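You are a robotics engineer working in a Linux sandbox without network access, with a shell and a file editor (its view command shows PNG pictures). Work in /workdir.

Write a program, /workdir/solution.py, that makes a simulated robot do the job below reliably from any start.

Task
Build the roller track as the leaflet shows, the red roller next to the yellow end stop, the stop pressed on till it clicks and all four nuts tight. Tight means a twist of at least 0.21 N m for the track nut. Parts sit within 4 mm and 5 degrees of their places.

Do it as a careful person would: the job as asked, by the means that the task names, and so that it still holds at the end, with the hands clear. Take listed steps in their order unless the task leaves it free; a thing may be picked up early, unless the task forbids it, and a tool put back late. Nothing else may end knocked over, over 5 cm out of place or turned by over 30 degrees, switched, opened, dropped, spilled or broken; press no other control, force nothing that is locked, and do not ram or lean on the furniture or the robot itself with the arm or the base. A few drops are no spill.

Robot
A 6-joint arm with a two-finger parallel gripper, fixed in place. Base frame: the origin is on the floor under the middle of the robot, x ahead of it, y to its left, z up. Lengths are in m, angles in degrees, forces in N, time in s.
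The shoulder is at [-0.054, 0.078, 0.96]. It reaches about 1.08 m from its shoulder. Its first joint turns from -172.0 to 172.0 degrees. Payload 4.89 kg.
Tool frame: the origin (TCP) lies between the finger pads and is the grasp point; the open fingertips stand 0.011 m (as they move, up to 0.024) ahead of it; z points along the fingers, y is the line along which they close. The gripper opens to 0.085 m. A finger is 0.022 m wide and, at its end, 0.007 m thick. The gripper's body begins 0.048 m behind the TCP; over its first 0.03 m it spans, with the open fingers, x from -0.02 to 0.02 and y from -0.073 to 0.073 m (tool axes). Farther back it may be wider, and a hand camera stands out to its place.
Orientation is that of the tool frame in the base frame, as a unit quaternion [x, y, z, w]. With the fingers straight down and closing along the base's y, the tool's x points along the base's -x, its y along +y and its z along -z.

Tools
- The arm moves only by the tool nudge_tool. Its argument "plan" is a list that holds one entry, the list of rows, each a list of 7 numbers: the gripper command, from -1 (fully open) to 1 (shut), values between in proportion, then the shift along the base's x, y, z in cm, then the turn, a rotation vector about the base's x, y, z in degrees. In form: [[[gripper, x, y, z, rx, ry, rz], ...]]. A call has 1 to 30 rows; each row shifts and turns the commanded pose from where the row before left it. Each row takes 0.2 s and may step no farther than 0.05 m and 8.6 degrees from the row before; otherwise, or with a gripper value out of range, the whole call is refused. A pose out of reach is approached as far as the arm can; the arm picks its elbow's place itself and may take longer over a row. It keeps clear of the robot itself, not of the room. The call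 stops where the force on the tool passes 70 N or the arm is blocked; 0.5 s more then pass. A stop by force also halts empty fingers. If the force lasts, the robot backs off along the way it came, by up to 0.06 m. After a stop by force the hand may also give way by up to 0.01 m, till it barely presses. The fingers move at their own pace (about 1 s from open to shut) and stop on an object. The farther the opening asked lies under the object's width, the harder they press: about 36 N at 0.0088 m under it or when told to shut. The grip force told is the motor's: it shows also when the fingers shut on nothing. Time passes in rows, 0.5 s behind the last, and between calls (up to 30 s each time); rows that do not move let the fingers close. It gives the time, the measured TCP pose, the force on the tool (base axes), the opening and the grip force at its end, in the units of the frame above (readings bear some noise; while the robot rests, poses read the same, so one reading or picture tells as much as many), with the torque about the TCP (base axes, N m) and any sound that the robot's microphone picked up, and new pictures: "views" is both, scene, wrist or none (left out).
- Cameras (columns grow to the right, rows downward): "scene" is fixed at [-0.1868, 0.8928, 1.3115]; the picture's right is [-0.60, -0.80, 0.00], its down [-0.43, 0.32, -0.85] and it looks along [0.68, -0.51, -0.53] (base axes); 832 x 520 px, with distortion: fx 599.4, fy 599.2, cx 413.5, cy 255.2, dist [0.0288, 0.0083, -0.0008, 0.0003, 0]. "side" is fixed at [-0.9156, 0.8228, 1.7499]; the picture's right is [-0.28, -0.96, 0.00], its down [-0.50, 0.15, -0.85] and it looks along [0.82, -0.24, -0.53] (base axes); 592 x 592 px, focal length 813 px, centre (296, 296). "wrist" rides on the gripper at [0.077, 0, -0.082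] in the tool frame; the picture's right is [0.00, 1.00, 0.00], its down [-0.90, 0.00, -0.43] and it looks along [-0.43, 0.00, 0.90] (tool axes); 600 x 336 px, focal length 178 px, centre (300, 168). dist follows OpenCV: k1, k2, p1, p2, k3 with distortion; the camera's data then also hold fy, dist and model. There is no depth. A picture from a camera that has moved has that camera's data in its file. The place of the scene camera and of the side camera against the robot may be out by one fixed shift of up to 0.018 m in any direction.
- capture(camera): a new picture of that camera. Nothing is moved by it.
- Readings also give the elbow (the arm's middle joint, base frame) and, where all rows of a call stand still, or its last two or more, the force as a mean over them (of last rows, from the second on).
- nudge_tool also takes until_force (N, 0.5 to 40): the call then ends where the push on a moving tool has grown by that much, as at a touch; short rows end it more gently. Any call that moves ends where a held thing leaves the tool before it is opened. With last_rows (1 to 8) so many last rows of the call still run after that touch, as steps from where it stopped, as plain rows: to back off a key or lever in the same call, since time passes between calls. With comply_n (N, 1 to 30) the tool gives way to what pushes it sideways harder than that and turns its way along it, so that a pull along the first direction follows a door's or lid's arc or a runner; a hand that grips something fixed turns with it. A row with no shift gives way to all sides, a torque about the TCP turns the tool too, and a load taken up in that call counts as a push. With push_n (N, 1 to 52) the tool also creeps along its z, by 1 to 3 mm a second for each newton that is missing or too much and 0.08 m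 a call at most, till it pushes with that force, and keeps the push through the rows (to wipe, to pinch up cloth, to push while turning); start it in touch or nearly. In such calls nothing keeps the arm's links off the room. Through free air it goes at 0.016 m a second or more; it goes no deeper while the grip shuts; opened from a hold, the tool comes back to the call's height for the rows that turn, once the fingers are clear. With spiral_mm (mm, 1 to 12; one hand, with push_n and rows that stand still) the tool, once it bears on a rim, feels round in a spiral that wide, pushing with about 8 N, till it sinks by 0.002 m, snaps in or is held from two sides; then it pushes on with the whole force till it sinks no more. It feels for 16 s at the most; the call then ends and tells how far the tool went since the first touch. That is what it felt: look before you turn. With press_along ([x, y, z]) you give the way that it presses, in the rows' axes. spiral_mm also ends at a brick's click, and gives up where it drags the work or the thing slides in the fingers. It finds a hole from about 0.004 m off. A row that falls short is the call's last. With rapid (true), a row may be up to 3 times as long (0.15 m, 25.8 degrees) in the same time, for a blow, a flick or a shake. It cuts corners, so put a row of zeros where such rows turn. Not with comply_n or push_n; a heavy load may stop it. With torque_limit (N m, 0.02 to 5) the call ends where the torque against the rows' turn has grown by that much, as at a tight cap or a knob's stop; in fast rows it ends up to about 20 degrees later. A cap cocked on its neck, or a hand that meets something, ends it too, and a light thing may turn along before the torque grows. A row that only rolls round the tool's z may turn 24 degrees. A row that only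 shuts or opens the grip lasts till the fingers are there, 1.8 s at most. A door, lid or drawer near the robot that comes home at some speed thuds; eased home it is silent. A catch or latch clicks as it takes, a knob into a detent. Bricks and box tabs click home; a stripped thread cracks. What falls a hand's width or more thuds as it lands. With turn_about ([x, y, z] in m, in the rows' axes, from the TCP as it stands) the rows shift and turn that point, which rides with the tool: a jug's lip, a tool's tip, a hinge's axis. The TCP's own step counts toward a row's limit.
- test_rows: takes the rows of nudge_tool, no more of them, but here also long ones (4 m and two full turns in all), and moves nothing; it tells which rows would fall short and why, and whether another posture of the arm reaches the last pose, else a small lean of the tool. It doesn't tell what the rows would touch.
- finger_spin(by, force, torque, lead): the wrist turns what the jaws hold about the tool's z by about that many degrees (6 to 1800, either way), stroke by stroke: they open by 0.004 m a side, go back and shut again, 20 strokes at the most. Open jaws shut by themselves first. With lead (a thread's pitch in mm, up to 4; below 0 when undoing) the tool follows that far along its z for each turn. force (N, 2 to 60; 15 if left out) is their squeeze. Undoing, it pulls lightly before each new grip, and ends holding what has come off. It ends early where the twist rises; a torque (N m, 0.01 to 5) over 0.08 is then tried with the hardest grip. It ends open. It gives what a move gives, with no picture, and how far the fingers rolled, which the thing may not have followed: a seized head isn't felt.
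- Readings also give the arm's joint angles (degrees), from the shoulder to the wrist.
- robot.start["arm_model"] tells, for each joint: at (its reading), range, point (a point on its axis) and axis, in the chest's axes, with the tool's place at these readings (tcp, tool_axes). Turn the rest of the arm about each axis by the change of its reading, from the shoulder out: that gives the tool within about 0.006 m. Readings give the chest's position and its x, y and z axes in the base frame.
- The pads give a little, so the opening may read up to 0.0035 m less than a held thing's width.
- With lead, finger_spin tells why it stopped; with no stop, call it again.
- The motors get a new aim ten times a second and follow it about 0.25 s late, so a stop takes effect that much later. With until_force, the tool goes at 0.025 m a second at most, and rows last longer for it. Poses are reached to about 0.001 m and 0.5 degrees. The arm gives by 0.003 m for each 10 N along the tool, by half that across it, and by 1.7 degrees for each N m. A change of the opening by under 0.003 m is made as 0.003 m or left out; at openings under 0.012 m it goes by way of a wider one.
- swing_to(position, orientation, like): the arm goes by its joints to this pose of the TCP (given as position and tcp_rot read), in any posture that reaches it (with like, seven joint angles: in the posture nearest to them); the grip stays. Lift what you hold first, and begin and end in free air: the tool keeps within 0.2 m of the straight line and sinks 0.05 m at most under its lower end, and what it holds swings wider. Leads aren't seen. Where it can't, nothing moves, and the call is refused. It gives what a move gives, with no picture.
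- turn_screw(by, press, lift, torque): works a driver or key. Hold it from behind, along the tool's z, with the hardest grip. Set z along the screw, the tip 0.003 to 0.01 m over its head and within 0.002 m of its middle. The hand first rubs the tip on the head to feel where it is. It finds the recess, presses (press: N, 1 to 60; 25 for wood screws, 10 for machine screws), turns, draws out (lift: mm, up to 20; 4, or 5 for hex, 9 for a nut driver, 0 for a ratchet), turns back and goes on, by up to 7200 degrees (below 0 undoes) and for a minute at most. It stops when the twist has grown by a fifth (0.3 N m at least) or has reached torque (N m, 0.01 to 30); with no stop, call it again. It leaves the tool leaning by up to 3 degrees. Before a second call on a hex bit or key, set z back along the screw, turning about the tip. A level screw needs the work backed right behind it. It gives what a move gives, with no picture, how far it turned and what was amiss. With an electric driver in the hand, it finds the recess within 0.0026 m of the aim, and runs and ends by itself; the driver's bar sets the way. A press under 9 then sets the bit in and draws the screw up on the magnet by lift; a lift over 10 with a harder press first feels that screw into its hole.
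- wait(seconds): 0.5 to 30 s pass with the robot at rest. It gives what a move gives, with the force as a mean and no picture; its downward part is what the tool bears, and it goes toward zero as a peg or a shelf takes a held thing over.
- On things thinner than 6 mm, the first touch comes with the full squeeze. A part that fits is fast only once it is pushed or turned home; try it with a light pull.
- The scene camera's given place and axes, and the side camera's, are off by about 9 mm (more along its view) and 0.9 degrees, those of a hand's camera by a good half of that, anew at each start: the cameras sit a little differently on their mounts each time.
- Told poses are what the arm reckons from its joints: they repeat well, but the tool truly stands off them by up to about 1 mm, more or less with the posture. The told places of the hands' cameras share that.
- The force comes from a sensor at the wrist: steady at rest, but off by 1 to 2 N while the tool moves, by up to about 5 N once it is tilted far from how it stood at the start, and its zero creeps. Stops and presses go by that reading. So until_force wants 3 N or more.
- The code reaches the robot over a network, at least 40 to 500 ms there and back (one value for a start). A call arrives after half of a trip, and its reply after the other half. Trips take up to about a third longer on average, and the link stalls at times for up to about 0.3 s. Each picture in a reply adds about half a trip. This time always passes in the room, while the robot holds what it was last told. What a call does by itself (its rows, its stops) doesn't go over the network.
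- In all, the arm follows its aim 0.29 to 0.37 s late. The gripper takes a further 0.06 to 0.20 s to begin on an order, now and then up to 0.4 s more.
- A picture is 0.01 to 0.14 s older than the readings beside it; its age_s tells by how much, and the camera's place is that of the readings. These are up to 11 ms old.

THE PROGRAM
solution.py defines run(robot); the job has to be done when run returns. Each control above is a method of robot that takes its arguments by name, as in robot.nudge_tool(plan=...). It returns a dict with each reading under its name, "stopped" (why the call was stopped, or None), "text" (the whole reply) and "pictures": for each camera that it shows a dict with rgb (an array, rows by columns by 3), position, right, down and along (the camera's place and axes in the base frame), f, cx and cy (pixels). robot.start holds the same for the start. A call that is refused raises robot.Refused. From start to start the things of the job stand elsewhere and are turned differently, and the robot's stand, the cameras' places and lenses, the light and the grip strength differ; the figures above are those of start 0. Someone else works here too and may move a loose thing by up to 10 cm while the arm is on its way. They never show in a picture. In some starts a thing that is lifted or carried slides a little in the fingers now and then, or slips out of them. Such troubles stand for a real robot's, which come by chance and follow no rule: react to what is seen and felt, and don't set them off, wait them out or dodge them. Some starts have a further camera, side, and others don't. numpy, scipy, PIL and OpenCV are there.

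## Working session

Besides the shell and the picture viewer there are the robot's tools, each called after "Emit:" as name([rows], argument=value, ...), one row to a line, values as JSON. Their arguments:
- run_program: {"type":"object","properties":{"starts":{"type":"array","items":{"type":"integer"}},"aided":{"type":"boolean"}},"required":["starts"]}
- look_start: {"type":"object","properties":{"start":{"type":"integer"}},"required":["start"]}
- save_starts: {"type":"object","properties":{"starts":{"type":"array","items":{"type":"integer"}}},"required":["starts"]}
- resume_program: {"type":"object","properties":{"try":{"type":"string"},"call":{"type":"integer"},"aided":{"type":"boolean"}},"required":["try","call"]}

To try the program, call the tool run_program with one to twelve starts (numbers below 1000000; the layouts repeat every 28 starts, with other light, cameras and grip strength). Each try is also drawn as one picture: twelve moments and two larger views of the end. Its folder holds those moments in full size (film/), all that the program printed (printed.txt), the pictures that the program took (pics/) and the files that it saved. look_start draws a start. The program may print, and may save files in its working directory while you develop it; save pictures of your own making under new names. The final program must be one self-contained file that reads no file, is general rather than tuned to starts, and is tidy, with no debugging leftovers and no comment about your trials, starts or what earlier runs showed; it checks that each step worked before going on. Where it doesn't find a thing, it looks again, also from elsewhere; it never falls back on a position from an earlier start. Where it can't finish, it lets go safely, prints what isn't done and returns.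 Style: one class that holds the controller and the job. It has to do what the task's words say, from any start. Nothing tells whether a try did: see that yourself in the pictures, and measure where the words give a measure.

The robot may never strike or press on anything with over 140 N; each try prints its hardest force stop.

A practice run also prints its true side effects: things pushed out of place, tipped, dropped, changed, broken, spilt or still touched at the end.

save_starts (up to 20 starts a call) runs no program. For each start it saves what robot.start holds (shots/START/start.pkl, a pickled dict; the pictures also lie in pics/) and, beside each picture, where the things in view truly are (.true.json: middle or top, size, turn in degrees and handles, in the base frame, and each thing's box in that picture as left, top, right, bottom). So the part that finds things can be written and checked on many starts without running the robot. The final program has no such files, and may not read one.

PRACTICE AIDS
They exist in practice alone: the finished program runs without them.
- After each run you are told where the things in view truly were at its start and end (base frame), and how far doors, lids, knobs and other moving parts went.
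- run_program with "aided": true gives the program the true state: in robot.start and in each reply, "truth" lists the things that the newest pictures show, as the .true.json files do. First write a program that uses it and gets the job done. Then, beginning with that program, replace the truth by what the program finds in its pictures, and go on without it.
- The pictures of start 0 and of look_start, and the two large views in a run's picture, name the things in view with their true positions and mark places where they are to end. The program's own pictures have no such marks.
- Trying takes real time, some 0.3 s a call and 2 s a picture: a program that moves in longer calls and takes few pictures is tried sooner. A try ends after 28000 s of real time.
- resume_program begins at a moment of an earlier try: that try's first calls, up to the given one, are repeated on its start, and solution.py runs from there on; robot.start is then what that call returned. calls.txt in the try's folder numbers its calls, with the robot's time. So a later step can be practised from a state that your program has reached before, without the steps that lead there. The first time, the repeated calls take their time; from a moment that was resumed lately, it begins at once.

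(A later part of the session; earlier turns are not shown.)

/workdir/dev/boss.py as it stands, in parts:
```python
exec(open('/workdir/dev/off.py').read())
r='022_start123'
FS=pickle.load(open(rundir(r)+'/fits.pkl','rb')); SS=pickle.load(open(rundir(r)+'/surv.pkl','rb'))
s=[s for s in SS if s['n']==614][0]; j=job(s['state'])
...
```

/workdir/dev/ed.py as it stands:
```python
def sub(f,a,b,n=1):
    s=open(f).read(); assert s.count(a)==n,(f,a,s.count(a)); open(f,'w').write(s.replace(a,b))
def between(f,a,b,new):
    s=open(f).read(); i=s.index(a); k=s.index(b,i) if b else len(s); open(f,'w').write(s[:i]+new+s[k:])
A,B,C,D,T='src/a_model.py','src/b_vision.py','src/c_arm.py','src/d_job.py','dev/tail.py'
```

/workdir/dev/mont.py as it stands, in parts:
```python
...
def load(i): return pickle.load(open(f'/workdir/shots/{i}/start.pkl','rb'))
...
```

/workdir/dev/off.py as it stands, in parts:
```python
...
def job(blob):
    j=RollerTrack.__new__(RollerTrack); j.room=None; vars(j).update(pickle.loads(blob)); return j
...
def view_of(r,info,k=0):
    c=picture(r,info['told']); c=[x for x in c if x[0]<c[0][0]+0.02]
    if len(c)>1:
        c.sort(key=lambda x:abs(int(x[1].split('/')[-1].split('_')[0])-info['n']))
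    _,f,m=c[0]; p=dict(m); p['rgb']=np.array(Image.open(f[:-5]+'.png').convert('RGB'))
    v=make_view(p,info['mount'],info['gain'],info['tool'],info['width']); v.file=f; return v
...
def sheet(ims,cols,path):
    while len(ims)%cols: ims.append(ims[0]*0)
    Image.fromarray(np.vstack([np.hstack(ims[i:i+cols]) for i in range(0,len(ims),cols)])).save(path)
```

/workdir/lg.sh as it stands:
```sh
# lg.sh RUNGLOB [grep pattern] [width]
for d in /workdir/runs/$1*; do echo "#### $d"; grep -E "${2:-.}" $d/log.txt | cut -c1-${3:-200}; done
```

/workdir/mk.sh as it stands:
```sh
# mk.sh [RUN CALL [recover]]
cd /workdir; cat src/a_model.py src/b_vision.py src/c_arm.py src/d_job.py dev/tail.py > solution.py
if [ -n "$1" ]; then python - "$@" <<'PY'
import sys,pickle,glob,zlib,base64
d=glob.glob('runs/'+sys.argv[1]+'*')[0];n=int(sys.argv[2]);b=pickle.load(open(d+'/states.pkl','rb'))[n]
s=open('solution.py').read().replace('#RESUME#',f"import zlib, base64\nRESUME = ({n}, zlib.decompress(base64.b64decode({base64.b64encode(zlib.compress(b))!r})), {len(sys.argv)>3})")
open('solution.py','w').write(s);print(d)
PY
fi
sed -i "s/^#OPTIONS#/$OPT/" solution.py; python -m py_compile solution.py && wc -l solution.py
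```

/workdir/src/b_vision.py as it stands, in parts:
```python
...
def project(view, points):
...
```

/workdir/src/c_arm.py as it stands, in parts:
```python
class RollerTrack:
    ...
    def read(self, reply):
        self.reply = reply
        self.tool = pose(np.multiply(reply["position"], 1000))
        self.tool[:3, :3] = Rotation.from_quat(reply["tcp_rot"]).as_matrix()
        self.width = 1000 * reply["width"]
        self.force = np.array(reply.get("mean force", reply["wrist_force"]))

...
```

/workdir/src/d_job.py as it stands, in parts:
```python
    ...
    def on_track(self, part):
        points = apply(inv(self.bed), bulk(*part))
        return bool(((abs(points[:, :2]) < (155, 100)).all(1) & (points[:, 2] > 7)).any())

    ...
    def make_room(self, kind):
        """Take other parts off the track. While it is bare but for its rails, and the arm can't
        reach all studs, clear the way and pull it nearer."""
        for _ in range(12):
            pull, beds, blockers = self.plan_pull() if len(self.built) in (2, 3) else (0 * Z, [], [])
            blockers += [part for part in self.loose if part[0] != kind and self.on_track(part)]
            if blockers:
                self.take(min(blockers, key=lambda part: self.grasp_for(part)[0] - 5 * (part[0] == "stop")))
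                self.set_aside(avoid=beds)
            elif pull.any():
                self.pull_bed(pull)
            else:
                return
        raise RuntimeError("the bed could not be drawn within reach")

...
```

Emit:
run_program(starts=[126,127,128,129,130,131], aided=true)

```text
start 126: the program ran to its end; ended at 555 s after 215 calls; force stops 1, the hardest at 70 N; side effects: none; picture: runs/023_start126/film.png
truly, at the start (base frame, m): track bed middle [0.719, 0.504, 0.769], turned -51.0 degrees; side rail middle [0.863, 0.347, 0.755], turned 48.0 degrees; keeper bar middle [0.966, 0.251, 0.755], turned 37.0 degrees; side rail middle [0.88, 0.284, 0.755], turned 44.0 degrees; keeper bar middle [1.0, 0.207, 0.755], turned 37.0 degrees; track roller middle [0.475, 0.705, 0.76], turned -59.0 degrees; track roller middle [0.497, 0.668, 0.76], turned -59.0 degrees; track roller middle [0.519, 0.631, 0.76], turned -59.0 degrees; track roller middle [0.408, 0.816, 0.76], turned -59.0 degrees; track roller middle [0.43, 0.779, 0.76], turned -59.0 degrees; brake roller middle [0.452, 0.742, 0.76], turned -59.0 degrees; track nut middle [0.572, 0.422, 0.748], turned 112.0 degrees; track nut middle [0.525, 0.478, 0.748], turned -51.0 degrees; track nut middle [0.427, 0.452, 0.748], turned 100.0 degrees; track nut middle [0.503, 0.4, 0.748], turned -172.0 degrees; end stop middle [0.613, 0.321, 0.749], turned -67.0 degrees
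truly, at the end (base frame, m): track bed middle [0.719, 0.503, 0.769], turned -51.0 degrees; side rail middle [0.65, 0.447, 0.763], turned -51.0 degrees; keeper bar middle [0.966, 0.251, 0.755], turned 37.0 degrees; side rail middle [0.692, 0.497, 0.784], turned 65.0 degrees; keeper bar middle [1.0, 0.207, 0.755], turned 37.0 degrees; track roller middle [0.475, 0.705, 0.76], turned -59.0 degrees; track roller middle [0.497, 0.668, 0.76], turned -59.0 degrees; track roller middle [0.519, 0.631, 0.76], turned -59.0 degrees; track roller middle [0.408, 0.816, 0.76], turned -59.0 degrees; track roller middle [0.43, 0.779, 0.76], turned -59.0 degrees; brake roller middle [0.452, 0.742, 0.76], turned -59.0 degrees; track nut middle [0.552, 0.356, 0.748], turned 127.0 degrees; track nut middle [0.432, 0.519, 0.748], turned -36.0 degrees; track nut middle [0.427, 0.452, 0.748], turned 100.0 degrees; track nut middle [0.503, 0.4, 0.748], turned -172.0 degrees; end stop middle [0.756, 0.175, 0.749], turned -136.0 degrees
Not done, as a rail could not be fitted. Still to be fitted: 1 x rail, 5 x roller, 1 x red roller, 2 x bar, 4 x nut, 1 x stop

start 127: the program ran to its end; ended at 216 s after 89 calls; force stops 0; side effects: none; picture: runs/023_start127/film.png
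truly, at the start (base frame, m): track bed middle [0.64, 0.461, 0.769], turned 138.0 degrees; side rail middle [0.91, 0.033, 0.755], turned 39.0 degrees; keeper bar middle [0.853, 0.203, 0.755], turned 63.0 degrees; side rail middle [0.742, 0.227, 0.755], turned 45.0 degrees; keeper bar middle [0.903, 0.177, 0.755], turned 63.0 degrees; track roller middle [0.387, 0.743, 0.76], turned -45.0 degrees; track roller middle [0.418, 0.713, 0.76], turned -45.0 degrees; track roller middle [0.448, 0.683, 0.76], turned -45.0 degrees; track roller middle [0.295, 0.834, 0.76], turned -45.0 degrees; track roller middle [0.326, 0.804, 0.76], turned -45.0 degrees; brake roller middle [0.357, 0.774, 0.76], turned -45.0 degrees; track nut middle [0.365, 0.493, 0.748], turned -130.0 degrees; track nut middle [0.32, 0.447, 0.748], turned 110.0 degrees; track nut middle [0.413, 0.434, 0.748], turned -10.0 degrees; track nut middle [0.542, 0.29, 0.748], turned 115.0 degrees; end stop middle [0.576, 0.202, 0.749], turned -90.0 degrees
truly, at the end (base frame, m): track bed middle [0.64, 0.461, 0.769], turned 138.0 degrees; side rail middle [0.699, 0.527, 0.763], turned -41.0 degrees; keeper bar middle [0.853, 0.203, 0.755], turned 63.0 degrees; side rail middle [0.582, 0.396, 0.763], turned -42.0 degrees; keeper bar middle [0.903, 0.177, 0.755], turned 63.0 degrees; track roller middle [0.387, 0.743, 0.76], turned -45.0 degrees; track roller middle [0.418, 0.713, 0.76], turned -45.0 degrees; track roller middle [0.448, 0.683, 0.76], turned -45.0 degrees; track roller middle [0.295, 0.834, 0.76], turned -45.0 degrees; track roller middle [0.326, 0.804, 0.76], turned -45.0 degrees; brake roller middle [0.357, 0.774, 0.76], turned -45.0 degrees; track nut middle [0.365, 0.493, 0.748],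 turned -130.0 degrees; track nut middle [0.32, 0.447, 0.748], turned 110.0 degrees; track nut middle [0.413, 0.434, 0.748], turned -10.0 degrees; track nut middle [0.542, 0.29, 0.748], turned 115.0 degrees; end stop middle [0.576, 0.202, 0.749], turned -90.0 degrees

start 128: the program ran to its end; ended at 235 s after 88 calls; force stops 0; side effects: none; picture: runs/023_start128/film.png
truly, at the start (base frame, m): track bed middle [0.644, 0.496, 0.769], turned -47.0 degrees; side rail middle [0.734, 0.31, 0.755], turned 46.0 degrees; keeper bar middle [0.884, 0.248, 0.755], turned 46.0 degrees; side rail middle [0.766, 0.24, 0.755], turned 43.0 degrees; keeper bar middle [0.924, 0.209, 0.755], turned 46.0 degrees; track roller middle [0.415, 0.719, 0.76], turned -76.0 degrees; track roller middle [0.425, 0.677, 0.76], turned -76.0 degrees; track roller middle [0.436, 0.635, 0.76], turned -76.0 degrees; track roller middle [0.383, 0.844, 0.76], turned -76.0 degrees; track roller middle [0.394, 0.802, 0.76], turned -76.0 degrees; brake roller middle [0.404, 0.76, 0.76], turned -76.0 degrees; track nut middle [0.35, 0.486, 0.748], turned -65.0 degrees; track nut middle [0.422, 0.483, 0.748], turned -127.0 degrees; track nut middle [0.477, 0.413, 0.748], turned -151.0 degrees; track nut middle [0.468, 0.335, 0.748], turned -129.0 degrees; end stop middle [0.559, 0.352, 0.749], turned 51.0 degrees
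truly, at the end (base frame, m): track bed middle [0.644, 0.496, 0.769], turned -47.0 degrees; side rail middle [0.581, 0.436, 0.763], turned -47.0 degrees; keeper bar middle [0.884, 0.248, 0.755], turned 46.0 degrees; side rail middle [0.709, 0.555, 0.763], turned -47.0 degrees; keeper bar middle [0.924, 0.209, 0.755], turned 46.0 degrees; track roller middle [0.415, 0.719, 0.76], turned -76.0 degrees; track roller middle [0.425, 0.677, 0.76], turned -76.0 degrees; track roller middle [0.436, 0.635, 0.76], turned -76.0 degrees; track roller middle [0.383, 0.844, 0.76], turned -76.0 degrees; track roller middle [0.394, 0.802, 0.76], turned -76.0 degrees; brake roller middle [0.404, 0.76, 0.76], turned -76.0 degrees; track nut middle [0.35, 0.486, 0.748], turned -65.0 degrees; track nut middle [0.422, 0.483, 0.748], turned -127.0 degrees; track nut middle [0.477, 0.413, 0.748], turned -151.0 degrees; track nut middle [0.468, 0.335, 0.748], turned -129.0 degrees; end stop middle [0.559, 0.352, 0.749], turned 51.0 degrees

start 129: the program ran to its end; ended at 597 s after 228 calls; force stops 3, the hardest at 70 N; side effects: none; picture: runs/023_start129/film.png
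truly, at the start (base frame, m): track bed middle [0.931, -0.092, 0.769], turned -82.0 degrees; side rail middle [0.873, -0.314, 0.755], turned -3.0 degrees; keeper bar middle [0.906, -0.474, 0.755], turned -12.0 degrees; side rail middle [0.858, -0.362, 0.755], turned -1.0 degrees; keeper bar middle [0.894, -0.529, 0.755], turned -12.0 degrees; track roller middle [0.818, 0.25, 0.76], turned -61.0 degrees; track roller middle [0.839, 0.213, 0.76], turned -61.0 degrees; track roller middle [0.86, 0.175, 0.76], turned -61.0 degrees; track roller middle [0.755, 0.363, 0.76], turned -61.0 degrees; track roller middle [0.776, 0.325, 0.76], turned -61.0 degrees; brake roller middle [0.797, 0.288, 0.76], turned -61.0 degrees; track nut middle [0.726, 0.069, 0.748], turned -96.0 degrees; track nut middle [0.752, 0.013, 0.748], turned -80.0 degrees; track nut middle [0.739, -0.058, 0.748], turned 13.0 degrees; track nut middle [0.707, -0.128, 0.748], turned -81.0 degrees; end stop middle [0.7, -0.237, 0.749], turned 150.0 degrees
truly, at the end (base frame, m): track bed middle [0.931, -0.092, 0.769], turned -82.0 degrees; side rail middle [0.843, -0.104, 0.763], turned -82.0 degrees; keeper bar middle [0.906, -0.474, 0.755], turned -12.0 degrees; side rail middle [0.899, -0.119, 0.785], turned -28.0 degrees; keeper bar middle [0.894, -0.529, 0.755], turned -12.0 degrees; track roller middle [0.818, 0.25, 0.76], turned -61.0 degrees; track roller middle [0.839, 0.213, 0.76], turned -61.0 degrees; track roller middle [0.86, 0.175, 0.76], turned -61.0 degrees; track roller middle [0.755, 0.363, 0.76], turned -61.0 degrees; track roller middle [0.776, 0.325, 0.76], turned -61.0 degrees; brake roller middle [0.797, 0.288, 0.76], turned -61.0 degrees; track nut middle [0.726,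 0.069, 0.748], turned -96.0 degrees; track nut middle [0.695, 0.175, 0.748], turned -45.0 degrees; track nut middle [0.729, 0.127, 0.748], turned 44.0 degrees; track nut middle [0.709, -0.378, 0.748], turned -91.0 degrees; end stop middle [0.819, -0.37, 0.749], turned -26.0 degrees
Not done, as a rail could not be fitted. Still to be fitted: 1 x rail, 5 x roller, 1 x red roller, 2 x bar, 4 x nut, 1 x stop

start 130: the program ran to its end; ended at 134 s after 46 calls; force stops 0; side effects: none; picture: runs/023_start130/film.png
truly, at the start (base frame, m): track bed middle [0.909, -0.083, 0.769], turned -88.0 degrees; side rail middle [0.894, -0.276, 0.755], turned -1.0 degrees; keeper bar middle [0.899, -0.432, 0.755], turned 2.0 degrees; side rail middle [0.913, -0.343, 0.755], turned 3.0 degrees; keeper bar middle [0.901, -0.488, 0.755], turned 2.0 degrees; track roller middle [0.909, 0.25, 0.76], turned -82.0 degrees; track roller middle [0.915, 0.207, 0.76], turned -82.0 degrees; track roller middle [0.921, 0.165, 0.76], turned -82.0 degrees; track roller middle [0.891, 0.378, 0.76], turned -82.0 degrees; track roller middle [0.897, 0.335, 0.76], turned -82.0 degrees; brake roller middle [0.903, 0.293, 0.76], turned -82.0 degrees; track nut middle [0.745, 0.016, 0.748], turned -67.0 degrees; track nut middle [0.691, 0.112, 0.748], turned -119.0 degrees; track nut middle [0.73, -0.099, 0.748], turned 84.0 degrees; track nut middle [0.746, -0.043, 0.748], turned 21.0 degrees; end stop middle [0.691, -0.265, 0.749], turned -8.0 degrees
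truly, at the end (base frame, m): track bed middle [0.909, -0.083, 0.769], turned -88.0 degrees; side rail middle [0.821, -0.086, 0.763], turned -88.0 degrees; keeper bar middle [0.899, -0.432, 0.755], turned 2.0 degrees; side rail middle [0.951, -0.3, 0.755], turned 4.0 degrees; keeper bar middle [0.901, -0.488, 0.755], turned 2.0 degrees; track roller middle [0.909, 0.25, 0.76], turned -82.0 degrees; track roller middle [0.915, 0.207, 0.76], turned -82.0 degrees; track roller middle [0.921, 0.165, 0.76], turned -82.0 degrees; track roller middle [0.891, 0.378, 0.76], turned -82.0 degrees; track roller middle [0.897, 0.335, 0.76], turned -82.0 degrees; brake roller middle [0.903, 0.293, 0.76], turned -82.0 degrees; track nut middle [0.745, 0.016, 0.748], turned -67.0 degrees; track nut middle [0.691, 0.112, 0.748], turned -119.0 degrees; track nut middle [0.73, -0.099, 0.748], turned 84.0 degrees; track nut middle [0.746, -0.043, 0.748], turned 21.0 degrees; end stop middle [0.691, -0.265, 0.749], turned -8.0 degrees
Not done, as the fingers did not shut on the rail. Still to be fitted: 1 x rail, 5 x roller, 1 x red roller, 2 x bar, 4 x nut, 1 x stop

start 131: the program ran to its end; ended at 420 s after 159 calls; force stops 0; side effects: none; picture: runs/023_start131/film.png
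truly, at the start (base frame, m): track bed middle [0.75, 0.403, 0.769], turned -47.0 degrees; side rail middle [0.833, 0.17, 0.755], turned 44.0 degrees; keeper bar middle [1.019, 0.145, 0.755], turned 58.0 degrees; side rail middle [0.884, 0.157, 0.755], turned 43.0 degrees; keeper bar middle [1.066, 0.115, 0.755], turned 58.0 degrees; track roller middle [0.535, 0.626, 0.76], turned -57.0 degrees; track roller middle [0.558, 0.59, 0.76], turned -57.0 degrees; track roller middle [0.581, 0.554, 0.76], turned -57.0 degrees; track roller middle [0.465, 0.734, 0.76], turned -57.0 degrees; track roller middle [0.488, 0.698, 0.76], turned -57.0 degrees; brake roller middle [0.512, 0.662, 0.76], turned -57.0 degrees; track nut middle [0.512, 0.433, 0.748], turned -49.0 degrees; track nut middle [0.535, 0.318, 0.748], turned 69.0 degrees; track nut middle [0.593, 0.23, 0.748], turned -42.0 degrees; track nut middle [0.671, 0.275, 0.748], turned -72.0 degrees; end stop middle [0.693, 0.164, 0.749], turned 128.0 degrees
truly, at the end (base frame, m): track bed middle [0.734, 0.388, 0.769], turned -47.0 degrees; side rail middle [0.67, 0.327, 0.763], turned -47.0 degrees; keeper bar middle [1.019, 0.145, 0.755], turned 58.0 degrees; side rail middle [0.799, 0.448, 0.763], turned -47.0 degrees; keeper bar middle [1.066, 0.115, 0.755], turned 58.0 degrees; track roller middle [0.535, 0.626, 0.76], turned -57.0 degrees; track roller middle [0.558, 0.59, 0.76], turned -57.0 degrees; track roller middle [0.581, 0.554, 0.76], turned -57.0 degrees; track roller middle [0.465, 0.734, 0.76], turned -57.0 degrees; track roller middle [0.488, 0.698, 0.76], turned -57.0 degrees; brake roller middle [0.512, 0.662, 0.76], turned -57.0 degrees; track nut middle [0.512, 0.433, 0.748], turned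 -49.0 degrees; track nut middle [0.535, 0.318, 0.748], turned 69.0 degrees; track nut middle [0.593, 0.23, 0.748], turned -42.0 degrees; track nut middle [0.483, 0.351, 0.748], turned -75.0 degrees; end stop middle [0.693, 0.164, 0.749], turned 128.0 degrees
```

```bash
cd /workdir && for s in 126 129 127 131; do echo "## $s"; sed -n '/TOSSED/,$p' runs/023_start$s/log.txt | grep -v "free_the_hand\|settle" | cut -c1-150 | head -34; done
```

```text
## 126
TOSSED rail [14.0 -1.0 25.0]
== 55 attempt rail 142.1
61 survey 39s missing [] new rail [8 2 40 102 9 3] tr.61
67 take stop 62.1 35.1 80 [-0.3 0.0 -14.1 0.0 0.1 90.0] si1.00
73 put_down [272.3 -208.3 9.0 -1.3 0.2 90.1]
TROUBLE 78 Fitting a rail: something is in the way to the rail. tr.71
84 survey 4s missing [] new rail [3 -14 43 106 9 4] tr.63[0.3 -1.5 0.5 0.0 0.0]
TROUBLE 88 Fitting a rail: something is in the way to the rail. tr.75
94 survey 4s missing [] new  tr.68
100 take nut 28.1 35.6 40 [0.4 0.0 -20.7 0.0 0.3 0.0] si.81
106 put_down [-200.0 -191.8 8.0 -90.9 0.3 -0.0]
TROUBLE 111 Fitting a rail: something is in the way to the rail. tr.79
117 survey 4s missing [] new rail [2 -23 45 107 9 4] tr.66
123 take nut 28.1 35.5 40 [0.0 0.0 -20.5 0.0 0.0 0.0] si.86
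129 put_down [-0.4 -223.7 8.0 80.3 0.0 0.0]
TROUBLE 134 Fitting a rail: something is in the way to the rail. tr.71
140 survey 5s missing [] new  tr.65
TROUBLE 144 Fitting a rail: something is in the way to the rail. tr.80
150 survey 4s missing [] new  tr.65
TROUBLE 154 Fitting a rail: something is in the way to the rail. tr.66
160 survey 5s missing [] new  tr.68
TROUBLE 164 Fitting a rail: something is in the way to the rail. tr.80
170 survey 4s missing [] new  tr.67
   !! 173 stopped in row 1: the force on the tool passed its limit at  []
TROUBLE 174 Fitting a rail: the arm met something on its way. tr.85
180 survey 4s missing [] new  tr.67
TROUBLE 184 Fitting a rail: something is in the way to the rail. tr.74
190 survey 4s missing [] new rail [0 -21 44 110 9 4] tr.66
TROUBLE 194 Fitting a rail: something is in the way to the rail. tr.68
200 survey 4s missing [] new rail [0 -26 45 110 9 4] tr.68
TROUBLE 204 Fitting a rail: something is in the way to the rail. tr.77
210 survey 4s missing [] new  tr.67
TROUBLE 214 Fitting a rail: something is in the way to the rail. tr.77
TROUBLE 214 Not done, as a rail could not be fitted. Still to be fitted: 1 x rail, 5 x roller, 1 x red roller, 2 x bar, 4 x nut, 1 x stop
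## 129
TOSSED rail [5.0 1.0 25.0]
== 55 attempt rail 140.5
61 survey 38s missing [] new rail [14 1 41 80 9 -3] tr.63
67 take stop 62.1 29.2 80 [-0.3 0.0 -13.6 -180.0 0.0 90.0] si.99
73 put_down [281.6 -113.4 9.0 -26.6 -0.0 89.8]
80 take nut 28.1 29.8 40 [-0.6 0.0 -20.8 0.0 0.3 0.0] si.86
86 put_down [288.1 -224.2 8.0 5.1 0.2 0.0]
93 take nut 28.1 29.9 40 [-0.3 0.0 -21.0 0.0 0.2 0.0] si.86
99 put_down [-216.2 -199.6 8.0 -0.0 0.3 0.0]
106 take nut 28.1 29.5 40 [0.1 0.0 -20.9 0.0 -0.0 0.0] si.81
112 put_down [-264.4 -232.2 8.0 -75.6 0.0 0.0]
   !! 116 stopped in row 1: the force on the tool passed its limit at  []
TROUBLE 117 Fitting a rail: the arm met something on its way. tr.81
123 survey 4s missing [] new  tr.68
TROUBLE 127 Fitting a rail: something is in the way to the rail. tr.75
133 survey 23s missing [] new rail [27 -18 44 66 8 -5] tr.63
   !! 136 stopped in row 1: the force on the tool passed its limit at  []
TROUBLE 137 Fitting a rail: the arm met something on its way. tr.79
143 survey 4s missing [] new  tr.69
TROUBLE 147 Fitting a rail: something is in the way to the rail. tr.75
153 survey 6s missing [] new rail [28 -24 45 66 8 -5] tr.71
TROUBLE 157 Fitting a rail: something is in the way to the rail. tr.82
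163 survey 4s missing [] new  tr.69
TROUBLE 167 Fitting a rail: something is in the way to the rail. tr.83
173 survey 4s missing [] new  tr.72
TROUBLE 177 Fitting a rail: something is in the way to the rail. tr.79
183 survey 4s missing [] new  tr.68
TROUBLE 187 Fitting a rail: something is in the way to the rail. tr.78
193 survey 4s missing [] new  tr.71
TROUBLE 197 Fitting a rail: something is in the way to the rail. tr.83
203 survey 4s missing [] new  tr.70
TROUBLE 207 Fitting a rail: something is in the way to the rail. tr.82
213 survey 4s missing [] new  tr.71
TROUBLE 217 Fitting a rail: something is in the way to the rail. tr.85
## 127
TOSSED rail [525.0 -112.0 21.0]
== 56 attempt rail 140.9
62 survey 12s missing [] new rail [523 -112 16 82 0 0] tr.69
68 take rail 20.1 24.7 32 [-0.6 0.0 -21.7 0.0 0.2 -0.0] si1.00
85 lower True [-0.0 -89.3 23.9 179.9 0.1 -0.1] [0.4 -0.5 -3.0] ch.78 ch.77 ch.77
88 confirm rail 214.3 tr.70 co.85
DONE 3
## 131
TOSSED rail [275.0 -85.0 16.0]
== 56 attempt rail 155.9
62 survey 18s missing [] new rail [237 -135 16 88 0 0] tr.65
68 take nut 28.0 29.4 40 [0.4 0.0 -20.3 0.0 0.1 0.0] si.86
   !! 71 stopped in row 3: the held thing left the tool; the commande []
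TROUBLE 71 Fitting a rail: it slipped out of the fingers.
77 survey 4s missing [] new nut [-148 -224 9 -21 0 0] tr.67
85 pull_bed [-20.0 -19.0 0.0] [733.5 389.0 741.2 -46.9] tr.83 tr.65
91 take rail 20.0 29.3 32 [-0.1 0.0 -21.2 0.0 0.1 -0.0] si.97
   !! 92 stopped in row 2: the held thing left the tool; the commande []
TROUBLE 92 Fitting a rail: it slipped out of the fingers.
98 survey 18s missing [] new rail [271 -136 12 86 0 88] tr.72
104 take rail 30.0 28.7 42 [0.3 0.0 -16.4 -0.0 0.3 90.0] si1.00
112 put_down [-326.7 -143.8 10.0 -19.1 0.1 90.0]
123 take rail 34.0 28.7 36 [-3.1 0.0 -34.9 90.0 -0.0 35.0] si.55[1.0 -3.0 0.1 -0.0 -0.0] si.78
131 put_down [-335.1 -176.7 15.0 162.6 0.1 -0.0]
138 take rail 20.0 28.3 32 [-0.1 0.0 -21.0 -0.0 -0.2 0.0] si.81
155 lower True [0.3 88.3 23.7 -0.2 0.0 -0.1] [0.7 -0.2 -2.9] ch.78 ch.77 ch.78
158 confirm rail 418.1 tr.91 co.86
DONE 3
```

```bash
cd /workdir && python - <<'E'
exec(open('dev/ed.py').read())
sub(D,'''            blockers += [part for part in self.loose if part[0] != kind and self.on_track(part)]
''','''            blockers += [part for part in self.loose
                         if self.on_track(part) and (part[0] != kind or pull.any())]
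''')
E
OPT="TEST = 'nutdata'" sh mk.sh
```

```text
1762 solution.py
```

Emit:
run_program(starts=[132,133,134,135,136,137,138,139], aided=true)

```text
start 132: the program ran to its end; ended at 892 s after 400 calls; force stops 0; side effects: none; picture: runs/024_start132/film.png
truly, at the start (base frame, m): track bed middle [0.923, -0.216, 0.769], turned 92.0 degrees; side rail middle [0.849, -0.41, 0.755], turned -3.0 degrees; keeper bar middle [0.871, -0.543, 0.755], turned -8.0 degrees; side rail middle [0.825, -0.468, 0.755], turned 2.0 degrees; keeper bar middle [0.863, -0.599, 0.755], turned -8.0 degrees; track roller middle [0.901, 0.137, 0.76], turned -124.0 degrees; track roller middle [0.877, 0.101, 0.76], turned -124.0 degrees; track roller middle [0.853, 0.065, 0.76], turned -124.0 degrees; track roller middle [0.972, 0.245, 0.76], turned -124.0 degrees; track roller middle [0.948, 0.209, 0.76], turned -124.0 degrees; brake roller middle [0.925, 0.173, 0.76], turned -124.0 degrees; track nut middle [0.754, -0.061, 0.748], turned -68.0 degrees; track nut middle [0.695, 0.03, 0.748], turned -171.0 degrees; track nut middle [0.717, -0.11, 0.748], turned -176.0 degrees; track nut middle [0.717, -0.213, 0.748], turned -15.0 degrees; end stop middle [0.773, -0.29, 0.771], turned 2.0 degrees
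truly, at the end (base frame, m): track bed middle [0.8, -0.219, 0.769], turned 91.0 degrees; side rail middle [0.711, -0.221, 0.763], turned -89.0 degrees; keeper bar middle [0.888, -0.218, 0.781], turned -89.0 degrees; side rail middle [0.887, -0.217, 0.763], turned -89.0 degrees; keeper bar middle [0.712, -0.222, 0.781], turned -88.0 degrees; track roller middle [0.802, -0.284, 0.772], turned -89.0 degrees; track roller middle [0.801, -0.241, 0.772], turned -89.0 degrees; track roller middle [0.802, -0.327, 0.772], turned -89.0 degrees; track roller middle [0.797, -0.154, 0.772], turned -89.0 degrees; track roller middle [0.8, -0.198, 0.772], turned -89.0 degrees; brake roller middle [0.797, -0.112, 0.772], turned -89.0 degrees; track nut middle [0.891, -0.196, 0.792], turned -47.0 degrees; track nut middle [0.81, -0.176, 0.762], turned -179.0 degrees; track nut middle [0.892, -0.104, 0.792], turned -159.0 degrees; track nut middle [0.786, -0.225, 0.786], turned 24.0 degrees; end stop middle [0.723, 0.164, 0.771], turned 104.0 degrees
FAILED KeyError: 'data done'

start 133: the program ran to its end; ended at 771 s after 353 calls; force stops 0; side effects: none; picture: runs/024_start133/film.png
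truly, at the start (base frame, m): track bed middle [0.899, -0.136, 0.769], turned -86.0 degrees; side rail middle [0.85, -0.363, 0.755], turned 1.0 degrees; keeper bar middle [0.864, -0.488, 0.755], turned -11.0 degrees; side rail middle [0.87, -0.411, 0.755], turned -3.0 degrees; keeper bar middle [0.854, -0.543, 0.755], turned -11.0 degrees; track roller middle [0.954, 0.182, 0.76], turned -83.0 degrees; track roller middle [0.96, 0.14, 0.76], turned -83.0 degrees; track roller middle [0.965, 0.097, 0.76], turned -83.0 degrees; track roller middle [0.938, 0.31, 0.76], turned -83.0 degrees; track roller middle [0.943, 0.268, 0.76], turned -83.0 degrees; brake roller middle [0.949, 0.225, 0.76], turned -83.0 degrees; track nut middle [0.784, 0.098, 0.748], turned 15.0 degrees; track nut middle [0.713, 0.08, 0.748], turned -100.0 degrees; track nut middle [0.717, -0.034, 0.748], turned -62.0 degrees; track nut middle [0.687, -0.173, 0.748], turned -165.0 degrees; end stop middle [0.685, -0.282, 0.749], turned 107.0 degrees
truly, at the end (base frame, m): track bed middle [0.827, -0.131, 0.769], turned -87.0 degrees; side rail middle [0.738, -0.136, 0.763], turned -87.0 degrees; keeper bar middle [0.914, -0.126, 0.781], turned -87.0 degrees; side rail middle [0.915, -0.126, 0.763], turned -87.0 degrees; keeper bar middle [0.74, -0.137, 0.781], turned -87.0 degrees; track roller middle [0.825, -0.11, 0.772], turned -87.0 degrees; track roller middle [0.824, -0.066, 0.772], turned -87.0 degrees; track roller middle [0.82, -0.024, 0.772], turned -87.0 degrees; track roller middle [0.831, -0.194, 0.772], turned -87.0 degrees; track roller middle [0.828, -0.152, 0.772], turned -87.0 degrees; brake roller middle [0.833, -0.238, 0.772], turned -86.0 degrees; track nut middle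 [0.704, 0.091, 0.748], turned -29.0 degrees; track nut middle [0.94, -0.094, 0.748], turned -108.0 degrees; track nut middle [0.907, -0.161, 0.792], turned -51.0 degrees; track nut middle [0.812, -0.09, 0.779], turned 178.0 degrees; end stop middle [0.726, 0.166, 0.749], turned 59.0 degrees
FAILED KeyError: 'data done'

start 134: the program ran to its end; ended at 698 s after 325 calls; force stops 0; side effects: none; picture: runs/024_start134/film.png
truly, at the start (base frame, m): track bed middle [0.635, 0.569, 0.769], turned -46.0 degrees; side rail middle [0.706, 0.369, 0.755], turned 43.0 degrees; keeper bar middle [0.875, 0.365, 0.755], turned 48.0 degrees; side rail middle [0.785, 0.353, 0.755], turned 45.0 degrees; keeper bar middle [0.916, 0.328, 0.755], turned 48.0 degrees; track roller middle [0.338, 0.77, 0.76], turned -45.0 degrees; track roller middle [0.369, 0.74, 0.76], turned -45.0 degrees; track roller middle [0.399, 0.709, 0.76], turned -45.0 degrees; track roller middle [0.248, 0.862, 0.76], turned -45.0 degrees; track roller middle [0.278, 0.831, 0.76], turned -45.0 degrees; brake roller middle [0.308, 0.801, 0.76], turned -45.0 degrees; track nut middle [0.329, 0.567, 0.748], turned 170.0 degrees; track nut middle [0.388, 0.521, 0.748], turned -177.0 degrees; track nut middle [0.513, 0.481, 0.748], turned -37.0 degrees; track nut middle [0.453, 0.438, 0.748], turned -91.0 degrees; end stop middle [0.583, 0.376, 0.749], turned -136.0 degrees
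truly, at the end (base frame, m): track bed middle [0.632, 0.565, 0.769], turned -46.0 degrees; side rail middle [0.568, 0.504, 0.763], turned -46.0 degrees; keeper bar middle [0.696, 0.626, 0.781], turned -46.0 degrees; side rail middle [0.695, 0.627, 0.763], turned -46.0 degrees; keeper bar middle [0.569, 0.504, 0.781], turned -46.0 degrees; track roller middle [0.586, 0.613, 0.772], turned -46.0 degrees; track roller middle [0.617, 0.581, 0.772], turned -46.0 degrees; track roller middle [0.556, 0.643, 0.772], turned -46.0 degrees; track roller middle [0.676, 0.519, 0.772], turned -46.0 degrees; track roller middle [0.646, 0.55, 0.772], turned -46.0 degrees; brake roller middle [0.705, 0.488, 0.772], turned -46.0 degrees; track nut middle [0.925, 0.418, 0.754], turned 159.0 degrees; track nut middle [0.645, 0.634, 0.784], turned -173.0 degrees; track nut middle [0.711, 0.525, 0.781], turned 102.0 degrees; track nut middle [0.543, 0.441, 0.748], turned 8.0 degrees; end stop middle [0.583, 0.376, 0.749], turned -136.0 degrees
FAILED KeyError: 'data done'

start 135: the program ran to its end; ended at 810 s after 338 calls; force stops 0; side effects: none; picture: runs/024_start135/film.png
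truly, at the start (base frame, m): track bed middle [0.653, 0.569, 0.769], turned -44.0 degrees; side rail middle [0.749, 0.4, 0.755], turned 44.0 degrees; keeper bar middle [0.847, 0.27, 0.755], turned 52.0 degrees; side rail middle [0.857, 0.42, 0.755], turned 48.0 degrees; keeper bar middle [0.891, 0.235, 0.755], turned 52.0 degrees; track roller middle [0.399, 0.828, 0.76], turned -60.0 degrees; track roller middle [0.42, 0.791, 0.76], turned -60.0 degrees; track roller middle [0.442, 0.754, 0.76], turned -60.0 degrees; track roller middle [0.334, 0.94, 0.76], turned -60.0 degrees; track roller middle [0.356, 0.903, 0.76], turned -60.0 degrees; brake roller middle [0.377, 0.866, 0.76], turned -60.0 degrees; track nut middle [0.352, 0.612, 0.748], turned 153.0 degrees; track nut middle [0.424, 0.534, 0.748], turned -92.0 degrees; track nut middle [0.475, 0.499, 0.748], turned 150.0 degrees; track nut middle [0.484, 0.438, 0.748], turned -129.0 degrees; end stop middle [0.609, 0.374, 0.749], turned 42.0 degrees
truly, at the end (base frame, m): 
FAILED KeyError: 'data done'

start 136: the program ran to its end; ended at 628 s after 315 calls; force stops 0; side effects: none; picture: runs/024_start136/film.png
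truly, at the start (base frame, m): track bed middle [0.612, 0.532, 0.769], turned -45.0 degrees; side rail middle [0.74, 0.391, 0.755], turned 44.0 degrees; keeper bar middle [0.867, 0.282, 0.755], turned 36.0 degrees; side rail middle [0.739, 0.301, 0.755], turned 43.0 degrees; keeper bar middle [0.9, 0.236, 0.755], turned 36.0 degrees; track roller middle [0.315, 0.733, 0.76], turned -30.0 degrees; track roller middle [0.353, 0.711, 0.76], turned -30.0 degrees; track roller middle [0.39, 0.689, 0.76], turned -30.0 degrees; track roller middle [0.204, 0.798, 0.76], turned -30.0 degrees; track roller middle [0.241, 0.776, 0.76], turned -30.0 degrees; brake roller middle [0.278, 0.754, 0.76], turned -30.0 degrees; track nut middle [0.462, 0.476, 0.748], turned -38.0 degrees; track nut middle [0.418, 0.521, 0.748], turned -33.0 degrees; track nut middle [0.514, 0.433, 0.748], turned 37.0 degrees; track nut middle [0.428, 0.425, 0.748], turned 54.0 degrees; end stop middle [0.556, 0.287, 0.749], turned 89.0 degrees
truly, at the end (base frame, m): track bed middle [0.612, 0.532, 0.769], turned -45.0 degrees; side rail middle [0.55, 0.47, 0.763], turned -45.0 degrees; keeper bar middle [0.673, 0.595, 0.781], turned -45.0 degrees; side rail middle [0.674, 0.595, 0.763], turned -45.0 degrees; keeper bar middle [0.55, 0.47, 0.781], turned -45.0 degrees; track roller middle [0.597, 0.547, 0.772], turned -45.0 degrees; track roller middle [0.566, 0.578, 0.772], turned -44.0 degrees; track roller middle [0.535, 0.608, 0.772], turned -45.0 degrees; track roller middle [0.657, 0.488, 0.772], turned -45.0 degrees; track roller middle [0.626, 0.517, 0.772], turned -45.0 degrees; brake roller middle [0.687, 0.457, 0.772], turned -45.0 degrees; track nut middle [0.592, 0.577, 0.785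], turned -22.0 degrees; track nut middle [0.508, 0.548, 0.78], turned 93.0 degrees; track nut middle [0.624, 0.483, 0.787], turned 32.0 degrees; track nut middle [0.559, 0.602, 0.786], turned 59.0 degrees; end stop middle [0.556, 0.287, 0.749], turned 89.0 degrees
FAILED KeyError: 'data done'

start 137: the program ran to its end; ended at 848 s after 383 calls; force stops 0; side effects: none; picture: runs/024_start137/film.png
truly, at the start (base frame, m): track bed middle [0.929, -0.077, 0.769], turned -93.0 degrees; side rail middle [0.891, -0.308, 0.755], turned 4.0 degrees; keeper bar middle [0.903, -0.46, 0.755], turned -4.0 degrees; side rail middle [0.922, -0.367, 0.755], turned -4.0 degrees; keeper bar middle [0.898, -0.516, 0.755], turned -4.0 degrees; track roller middle [0.859, 0.236, 0.76], turned -100.0 degrees; track roller middle [0.852, 0.193, 0.76], turned -100.0 degrees; track roller middle [0.845, 0.151, 0.76], turned -100.0 degrees; track roller middle [0.88, 0.363, 0.76], turned -100.0 degrees; track roller middle [0.873, 0.32, 0.76], turned -100.0 degrees; brake roller middle [0.866, 0.278, 0.76], turned -100.0 degrees; track nut middle [0.773, 0.033, 0.748], turned -103.0 degrees; track nut middle [0.705, 0.063, 0.748], turned -117.0 degrees; track nut middle [0.736, -0.08, 0.748], turned 104.0 degrees; track nut middle [0.708, -0.021, 0.748], turned -112.0 degrees; end stop middle [0.702, -0.194, 0.749], turned -61.0 degrees
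truly, at the end (base frame, m): track bed middle [0.86, -0.073, 0.769], turned -94.0 degrees; side rail middle [0.772, -0.067, 0.763], turned -94.0 degrees; keeper bar middle [0.948, -0.079, 0.781], turned -94.0 degrees; side rail middle [0.948, -0.078, 0.763], turned -94.0 degrees; keeper bar middle [0.773, -0.068, 0.781], turned -94.0 degrees; track roller middle [0.862, -0.051, 0.772], turned -94.0 degrees; track roller middle [0.864, -0.007, 0.772], turned -94.0 degrees; track roller middle [0.868, 0.035, 0.772], turned -94.0 degrees; track roller middle [0.856, -0.136, 0.772], turned -94.0 degrees; track roller middle [0.859, -0.094, 0.772], turned -94.0 degrees; brake roller middle [0.853, -0.179, 0.772], turned -94.0 degrees; track nut middle [0.879, -0.118, 0.786], turned -79.0 degrees; track nut middle [0.866, -0.071, 0.787], turned -129.0 degrees; track nut middle [0.794, -0.214, 0.762], turned -175.0 degrees; track nut middle [0.833, -0.068, 0.785], turned -113.0 degrees; end stop middle [0.714, -0.376, 0.749], turned 165.0 degrees
FAILED KeyError: 'data done'

start 138: the program ran to its end; ended at 631 s after 311 calls; force stops 0; side effects: none; picture: runs/024_start138/film.png
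truly, at the start (base frame, m): track bed middle [0.575, -0.476, 0.769], turned -134.0 degrees; side rail middle [0.387, -0.603, 0.755], turned -45.0 degrees; keeper bar middle [0.287, -0.706, 0.755], turned -42.0 degrees; side rail middle [0.462, -0.769, 0.755], turned -48.0 degrees; keeper bar middle [0.249, -0.748, 0.755], turned -42.0 degrees; track roller middle [0.809, -0.266, 0.76], turned -146.0 degrees; track roller middle [0.773, -0.29, 0.76], turned -146.0 degrees; track roller middle [0.738, -0.313, 0.76], turned -146.0 degrees; track roller middle [0.916, -0.194, 0.76], turned -146.0 degrees; track roller middle [0.881, -0.218, 0.76], turned -146.0 degrees; brake roller middle [0.845, -0.242, 0.76], turned -146.0 degrees; track nut middle [0.605, -0.233, 0.748], turned 174.0 degrees; track nut middle [0.51, -0.29, 0.748], turned -127.0 degrees; track nut middle [0.376, -0.364, 0.748], turned 66.0 degrees; track nut middle [0.326, -0.42, 0.748], turned -1.0 degrees; end stop middle [0.383, -0.473, 0.749], turned -39.0 degrees
truly, at the end (base frame, m): track bed middle [0.575, -0.476, 0.769], turned -134.0 degrees; side rail middle [0.512, -0.415, 0.763], turned -134.0 degrees; keeper bar middle [0.638, -0.537, 0.781], turned -134.0 degrees; side rail middle [0.638, -0.538, 0.763], turned -134.0 degrees; keeper bar middle [0.512, -0.415, 0.781], turned -134.0 degrees; track roller middle [0.59, -0.46, 0.772], turned -134.0 degrees; track roller middle [0.62, -0.429, 0.772], turned -134.0 degrees; track roller middle [0.65, -0.399, 0.772], turned -134.0 degrees; track roller middle [0.53, -0.523, 0.772], turned -134.0 degrees; track roller middle [0.56, -0.492, 0.772], turned -134.0 degrees; brake roller middle [0.5, -0.553, 0.772], turned -134.0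 degrees; track nut middle [0.597, -0.501, 0.785], turned 174.0 degrees; track nut middle [0.398, -0.342, 0.748], turned 99.0 degrees; track nut middle [0.376, -0.364, 0.748], turned 66.0 degrees; track nut middle [0.274, -0.476, 0.748], turned 0.0 degrees; end stop middle [0.383, -0.473, 0.749], turned -39.0 degrees
FAILED KeyError: 'data done'

start 139: the program ran to its end; ended at 763 s after 362 calls; force stops 0; side effects: none; picture: runs/024_start139/film.png
truly, at the start (base frame, m): track bed middle [0.922, -0.085, 0.769], turned -87.0 degrees; side rail middle [0.891, -0.29, 0.755], turned 3.0 degrees; keeper bar middle [0.947, -0.386, 0.755], turned 7.0 degrees; side rail middle [0.846, -0.594, 0.755], turned 8.0 degrees; keeper bar middle [0.954, -0.441, 0.755], turned 7.0 degrees; track roller middle [0.81, 0.229, 0.76], turned -65.0 degrees; track roller middle [0.828, 0.19, 0.76], turned -65.0 degrees; track roller middle [0.846, 0.152, 0.76], turned -65.0 degrees; track roller middle [0.755, 0.346, 0.76], turned -65.0 degrees; track roller middle [0.773, 0.307, 0.76], turned -65.0 degrees; brake roller middle [0.791, 0.268, 0.76], turned -65.0 degrees; track nut middle [0.681, 0.058, 0.748], turned 21.0 degrees; track nut middle [0.738, 0.012, 0.748], turned -34.0 degrees; track nut middle [0.753, -0.061, 0.748], turned -32.0 degrees; track nut middle [0.682, -0.085, 0.748], turned 100.0 degrees; end stop middle [0.724, -0.186, 0.749], turned -89.0 degrees
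truly, at the end (base frame, m): 
FAILED KeyError: 'data done'
```

```bash
cd /workdir && sh lg.sh 024 'TROUBLE|!!|lower False|toss failed' 130; python - <<'E'
exec(open('/workdir/dev/off.py').read())
ims=[]
for d in sorted(glob.glob('runs/024*')):
    C=pickle.load(open(d+'/close.pkl','rb')); j=job(pickle.load(open(d+'/surv.pkl','rb'))[-1]['state'])
    for t,p,i in C[7::3]:
        v=view_of(d[5:],i); c=np.multiply(t['centre'],1000); q=project(v,c).astype(int); h=40
        im=cv2.getRectSubPix((255*(v.rgb.clip(0,255)/255)**.75).astype('u1'),(80,80),tuple(map(float,q))); im=cv2.resize(im,None,fx=2.8,fy=2.8,interpolation=cv2.INTER_CUBIC)
        cv2.putText(im,f"{d[-3:]} t{t['tilt']} z{c[2]-740:.0f}",(3,18),0,.6,(0,255,255),2); ims.append(im)
sheet(ims,8,'v/a.png')
E
```

```text
#### /workdir/runs/024_start132
TROUBLE 208 Fitting a roller: the roller is not where it was seen. si.43[3.4 -2.5 -0.0 -0.4 0.0]
#### /workdir/runs/024_start133
#### /workdir/runs/024_start134
   !! 283 stopped in row 7: the held thing left the tool; the commande []
toss failed it slipped out of the fingers
#### /workdir/runs/024_start135
#### /workdir/runs/024_start136
#### /workdir/runs/024_start137
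TROUBLE 44 Fitting a rail: the stop is not where it was seen. si.11[-4.5 -2.0 -0.1 1.6 0.0]
#### /workdir/runs/024_start138
177 lower False [107.2 -0.5 49.2 90.3 0.1 0.1] [-0.6 0.8 -1.7] ch.57 ch.58
   !! 276  ['heard: thud']
toss failed the fingers did not shut on the nut
toss failed the nut is not where it was seen
#### /workdir/runs/024_start139
243 lower False [0.3 88.2 53.2 0.4 3.8 0.2] [0.7 -0.1 -0.3] ch.65 ch.67[0.5 -0.5 0.4 0.0 3.7]
```

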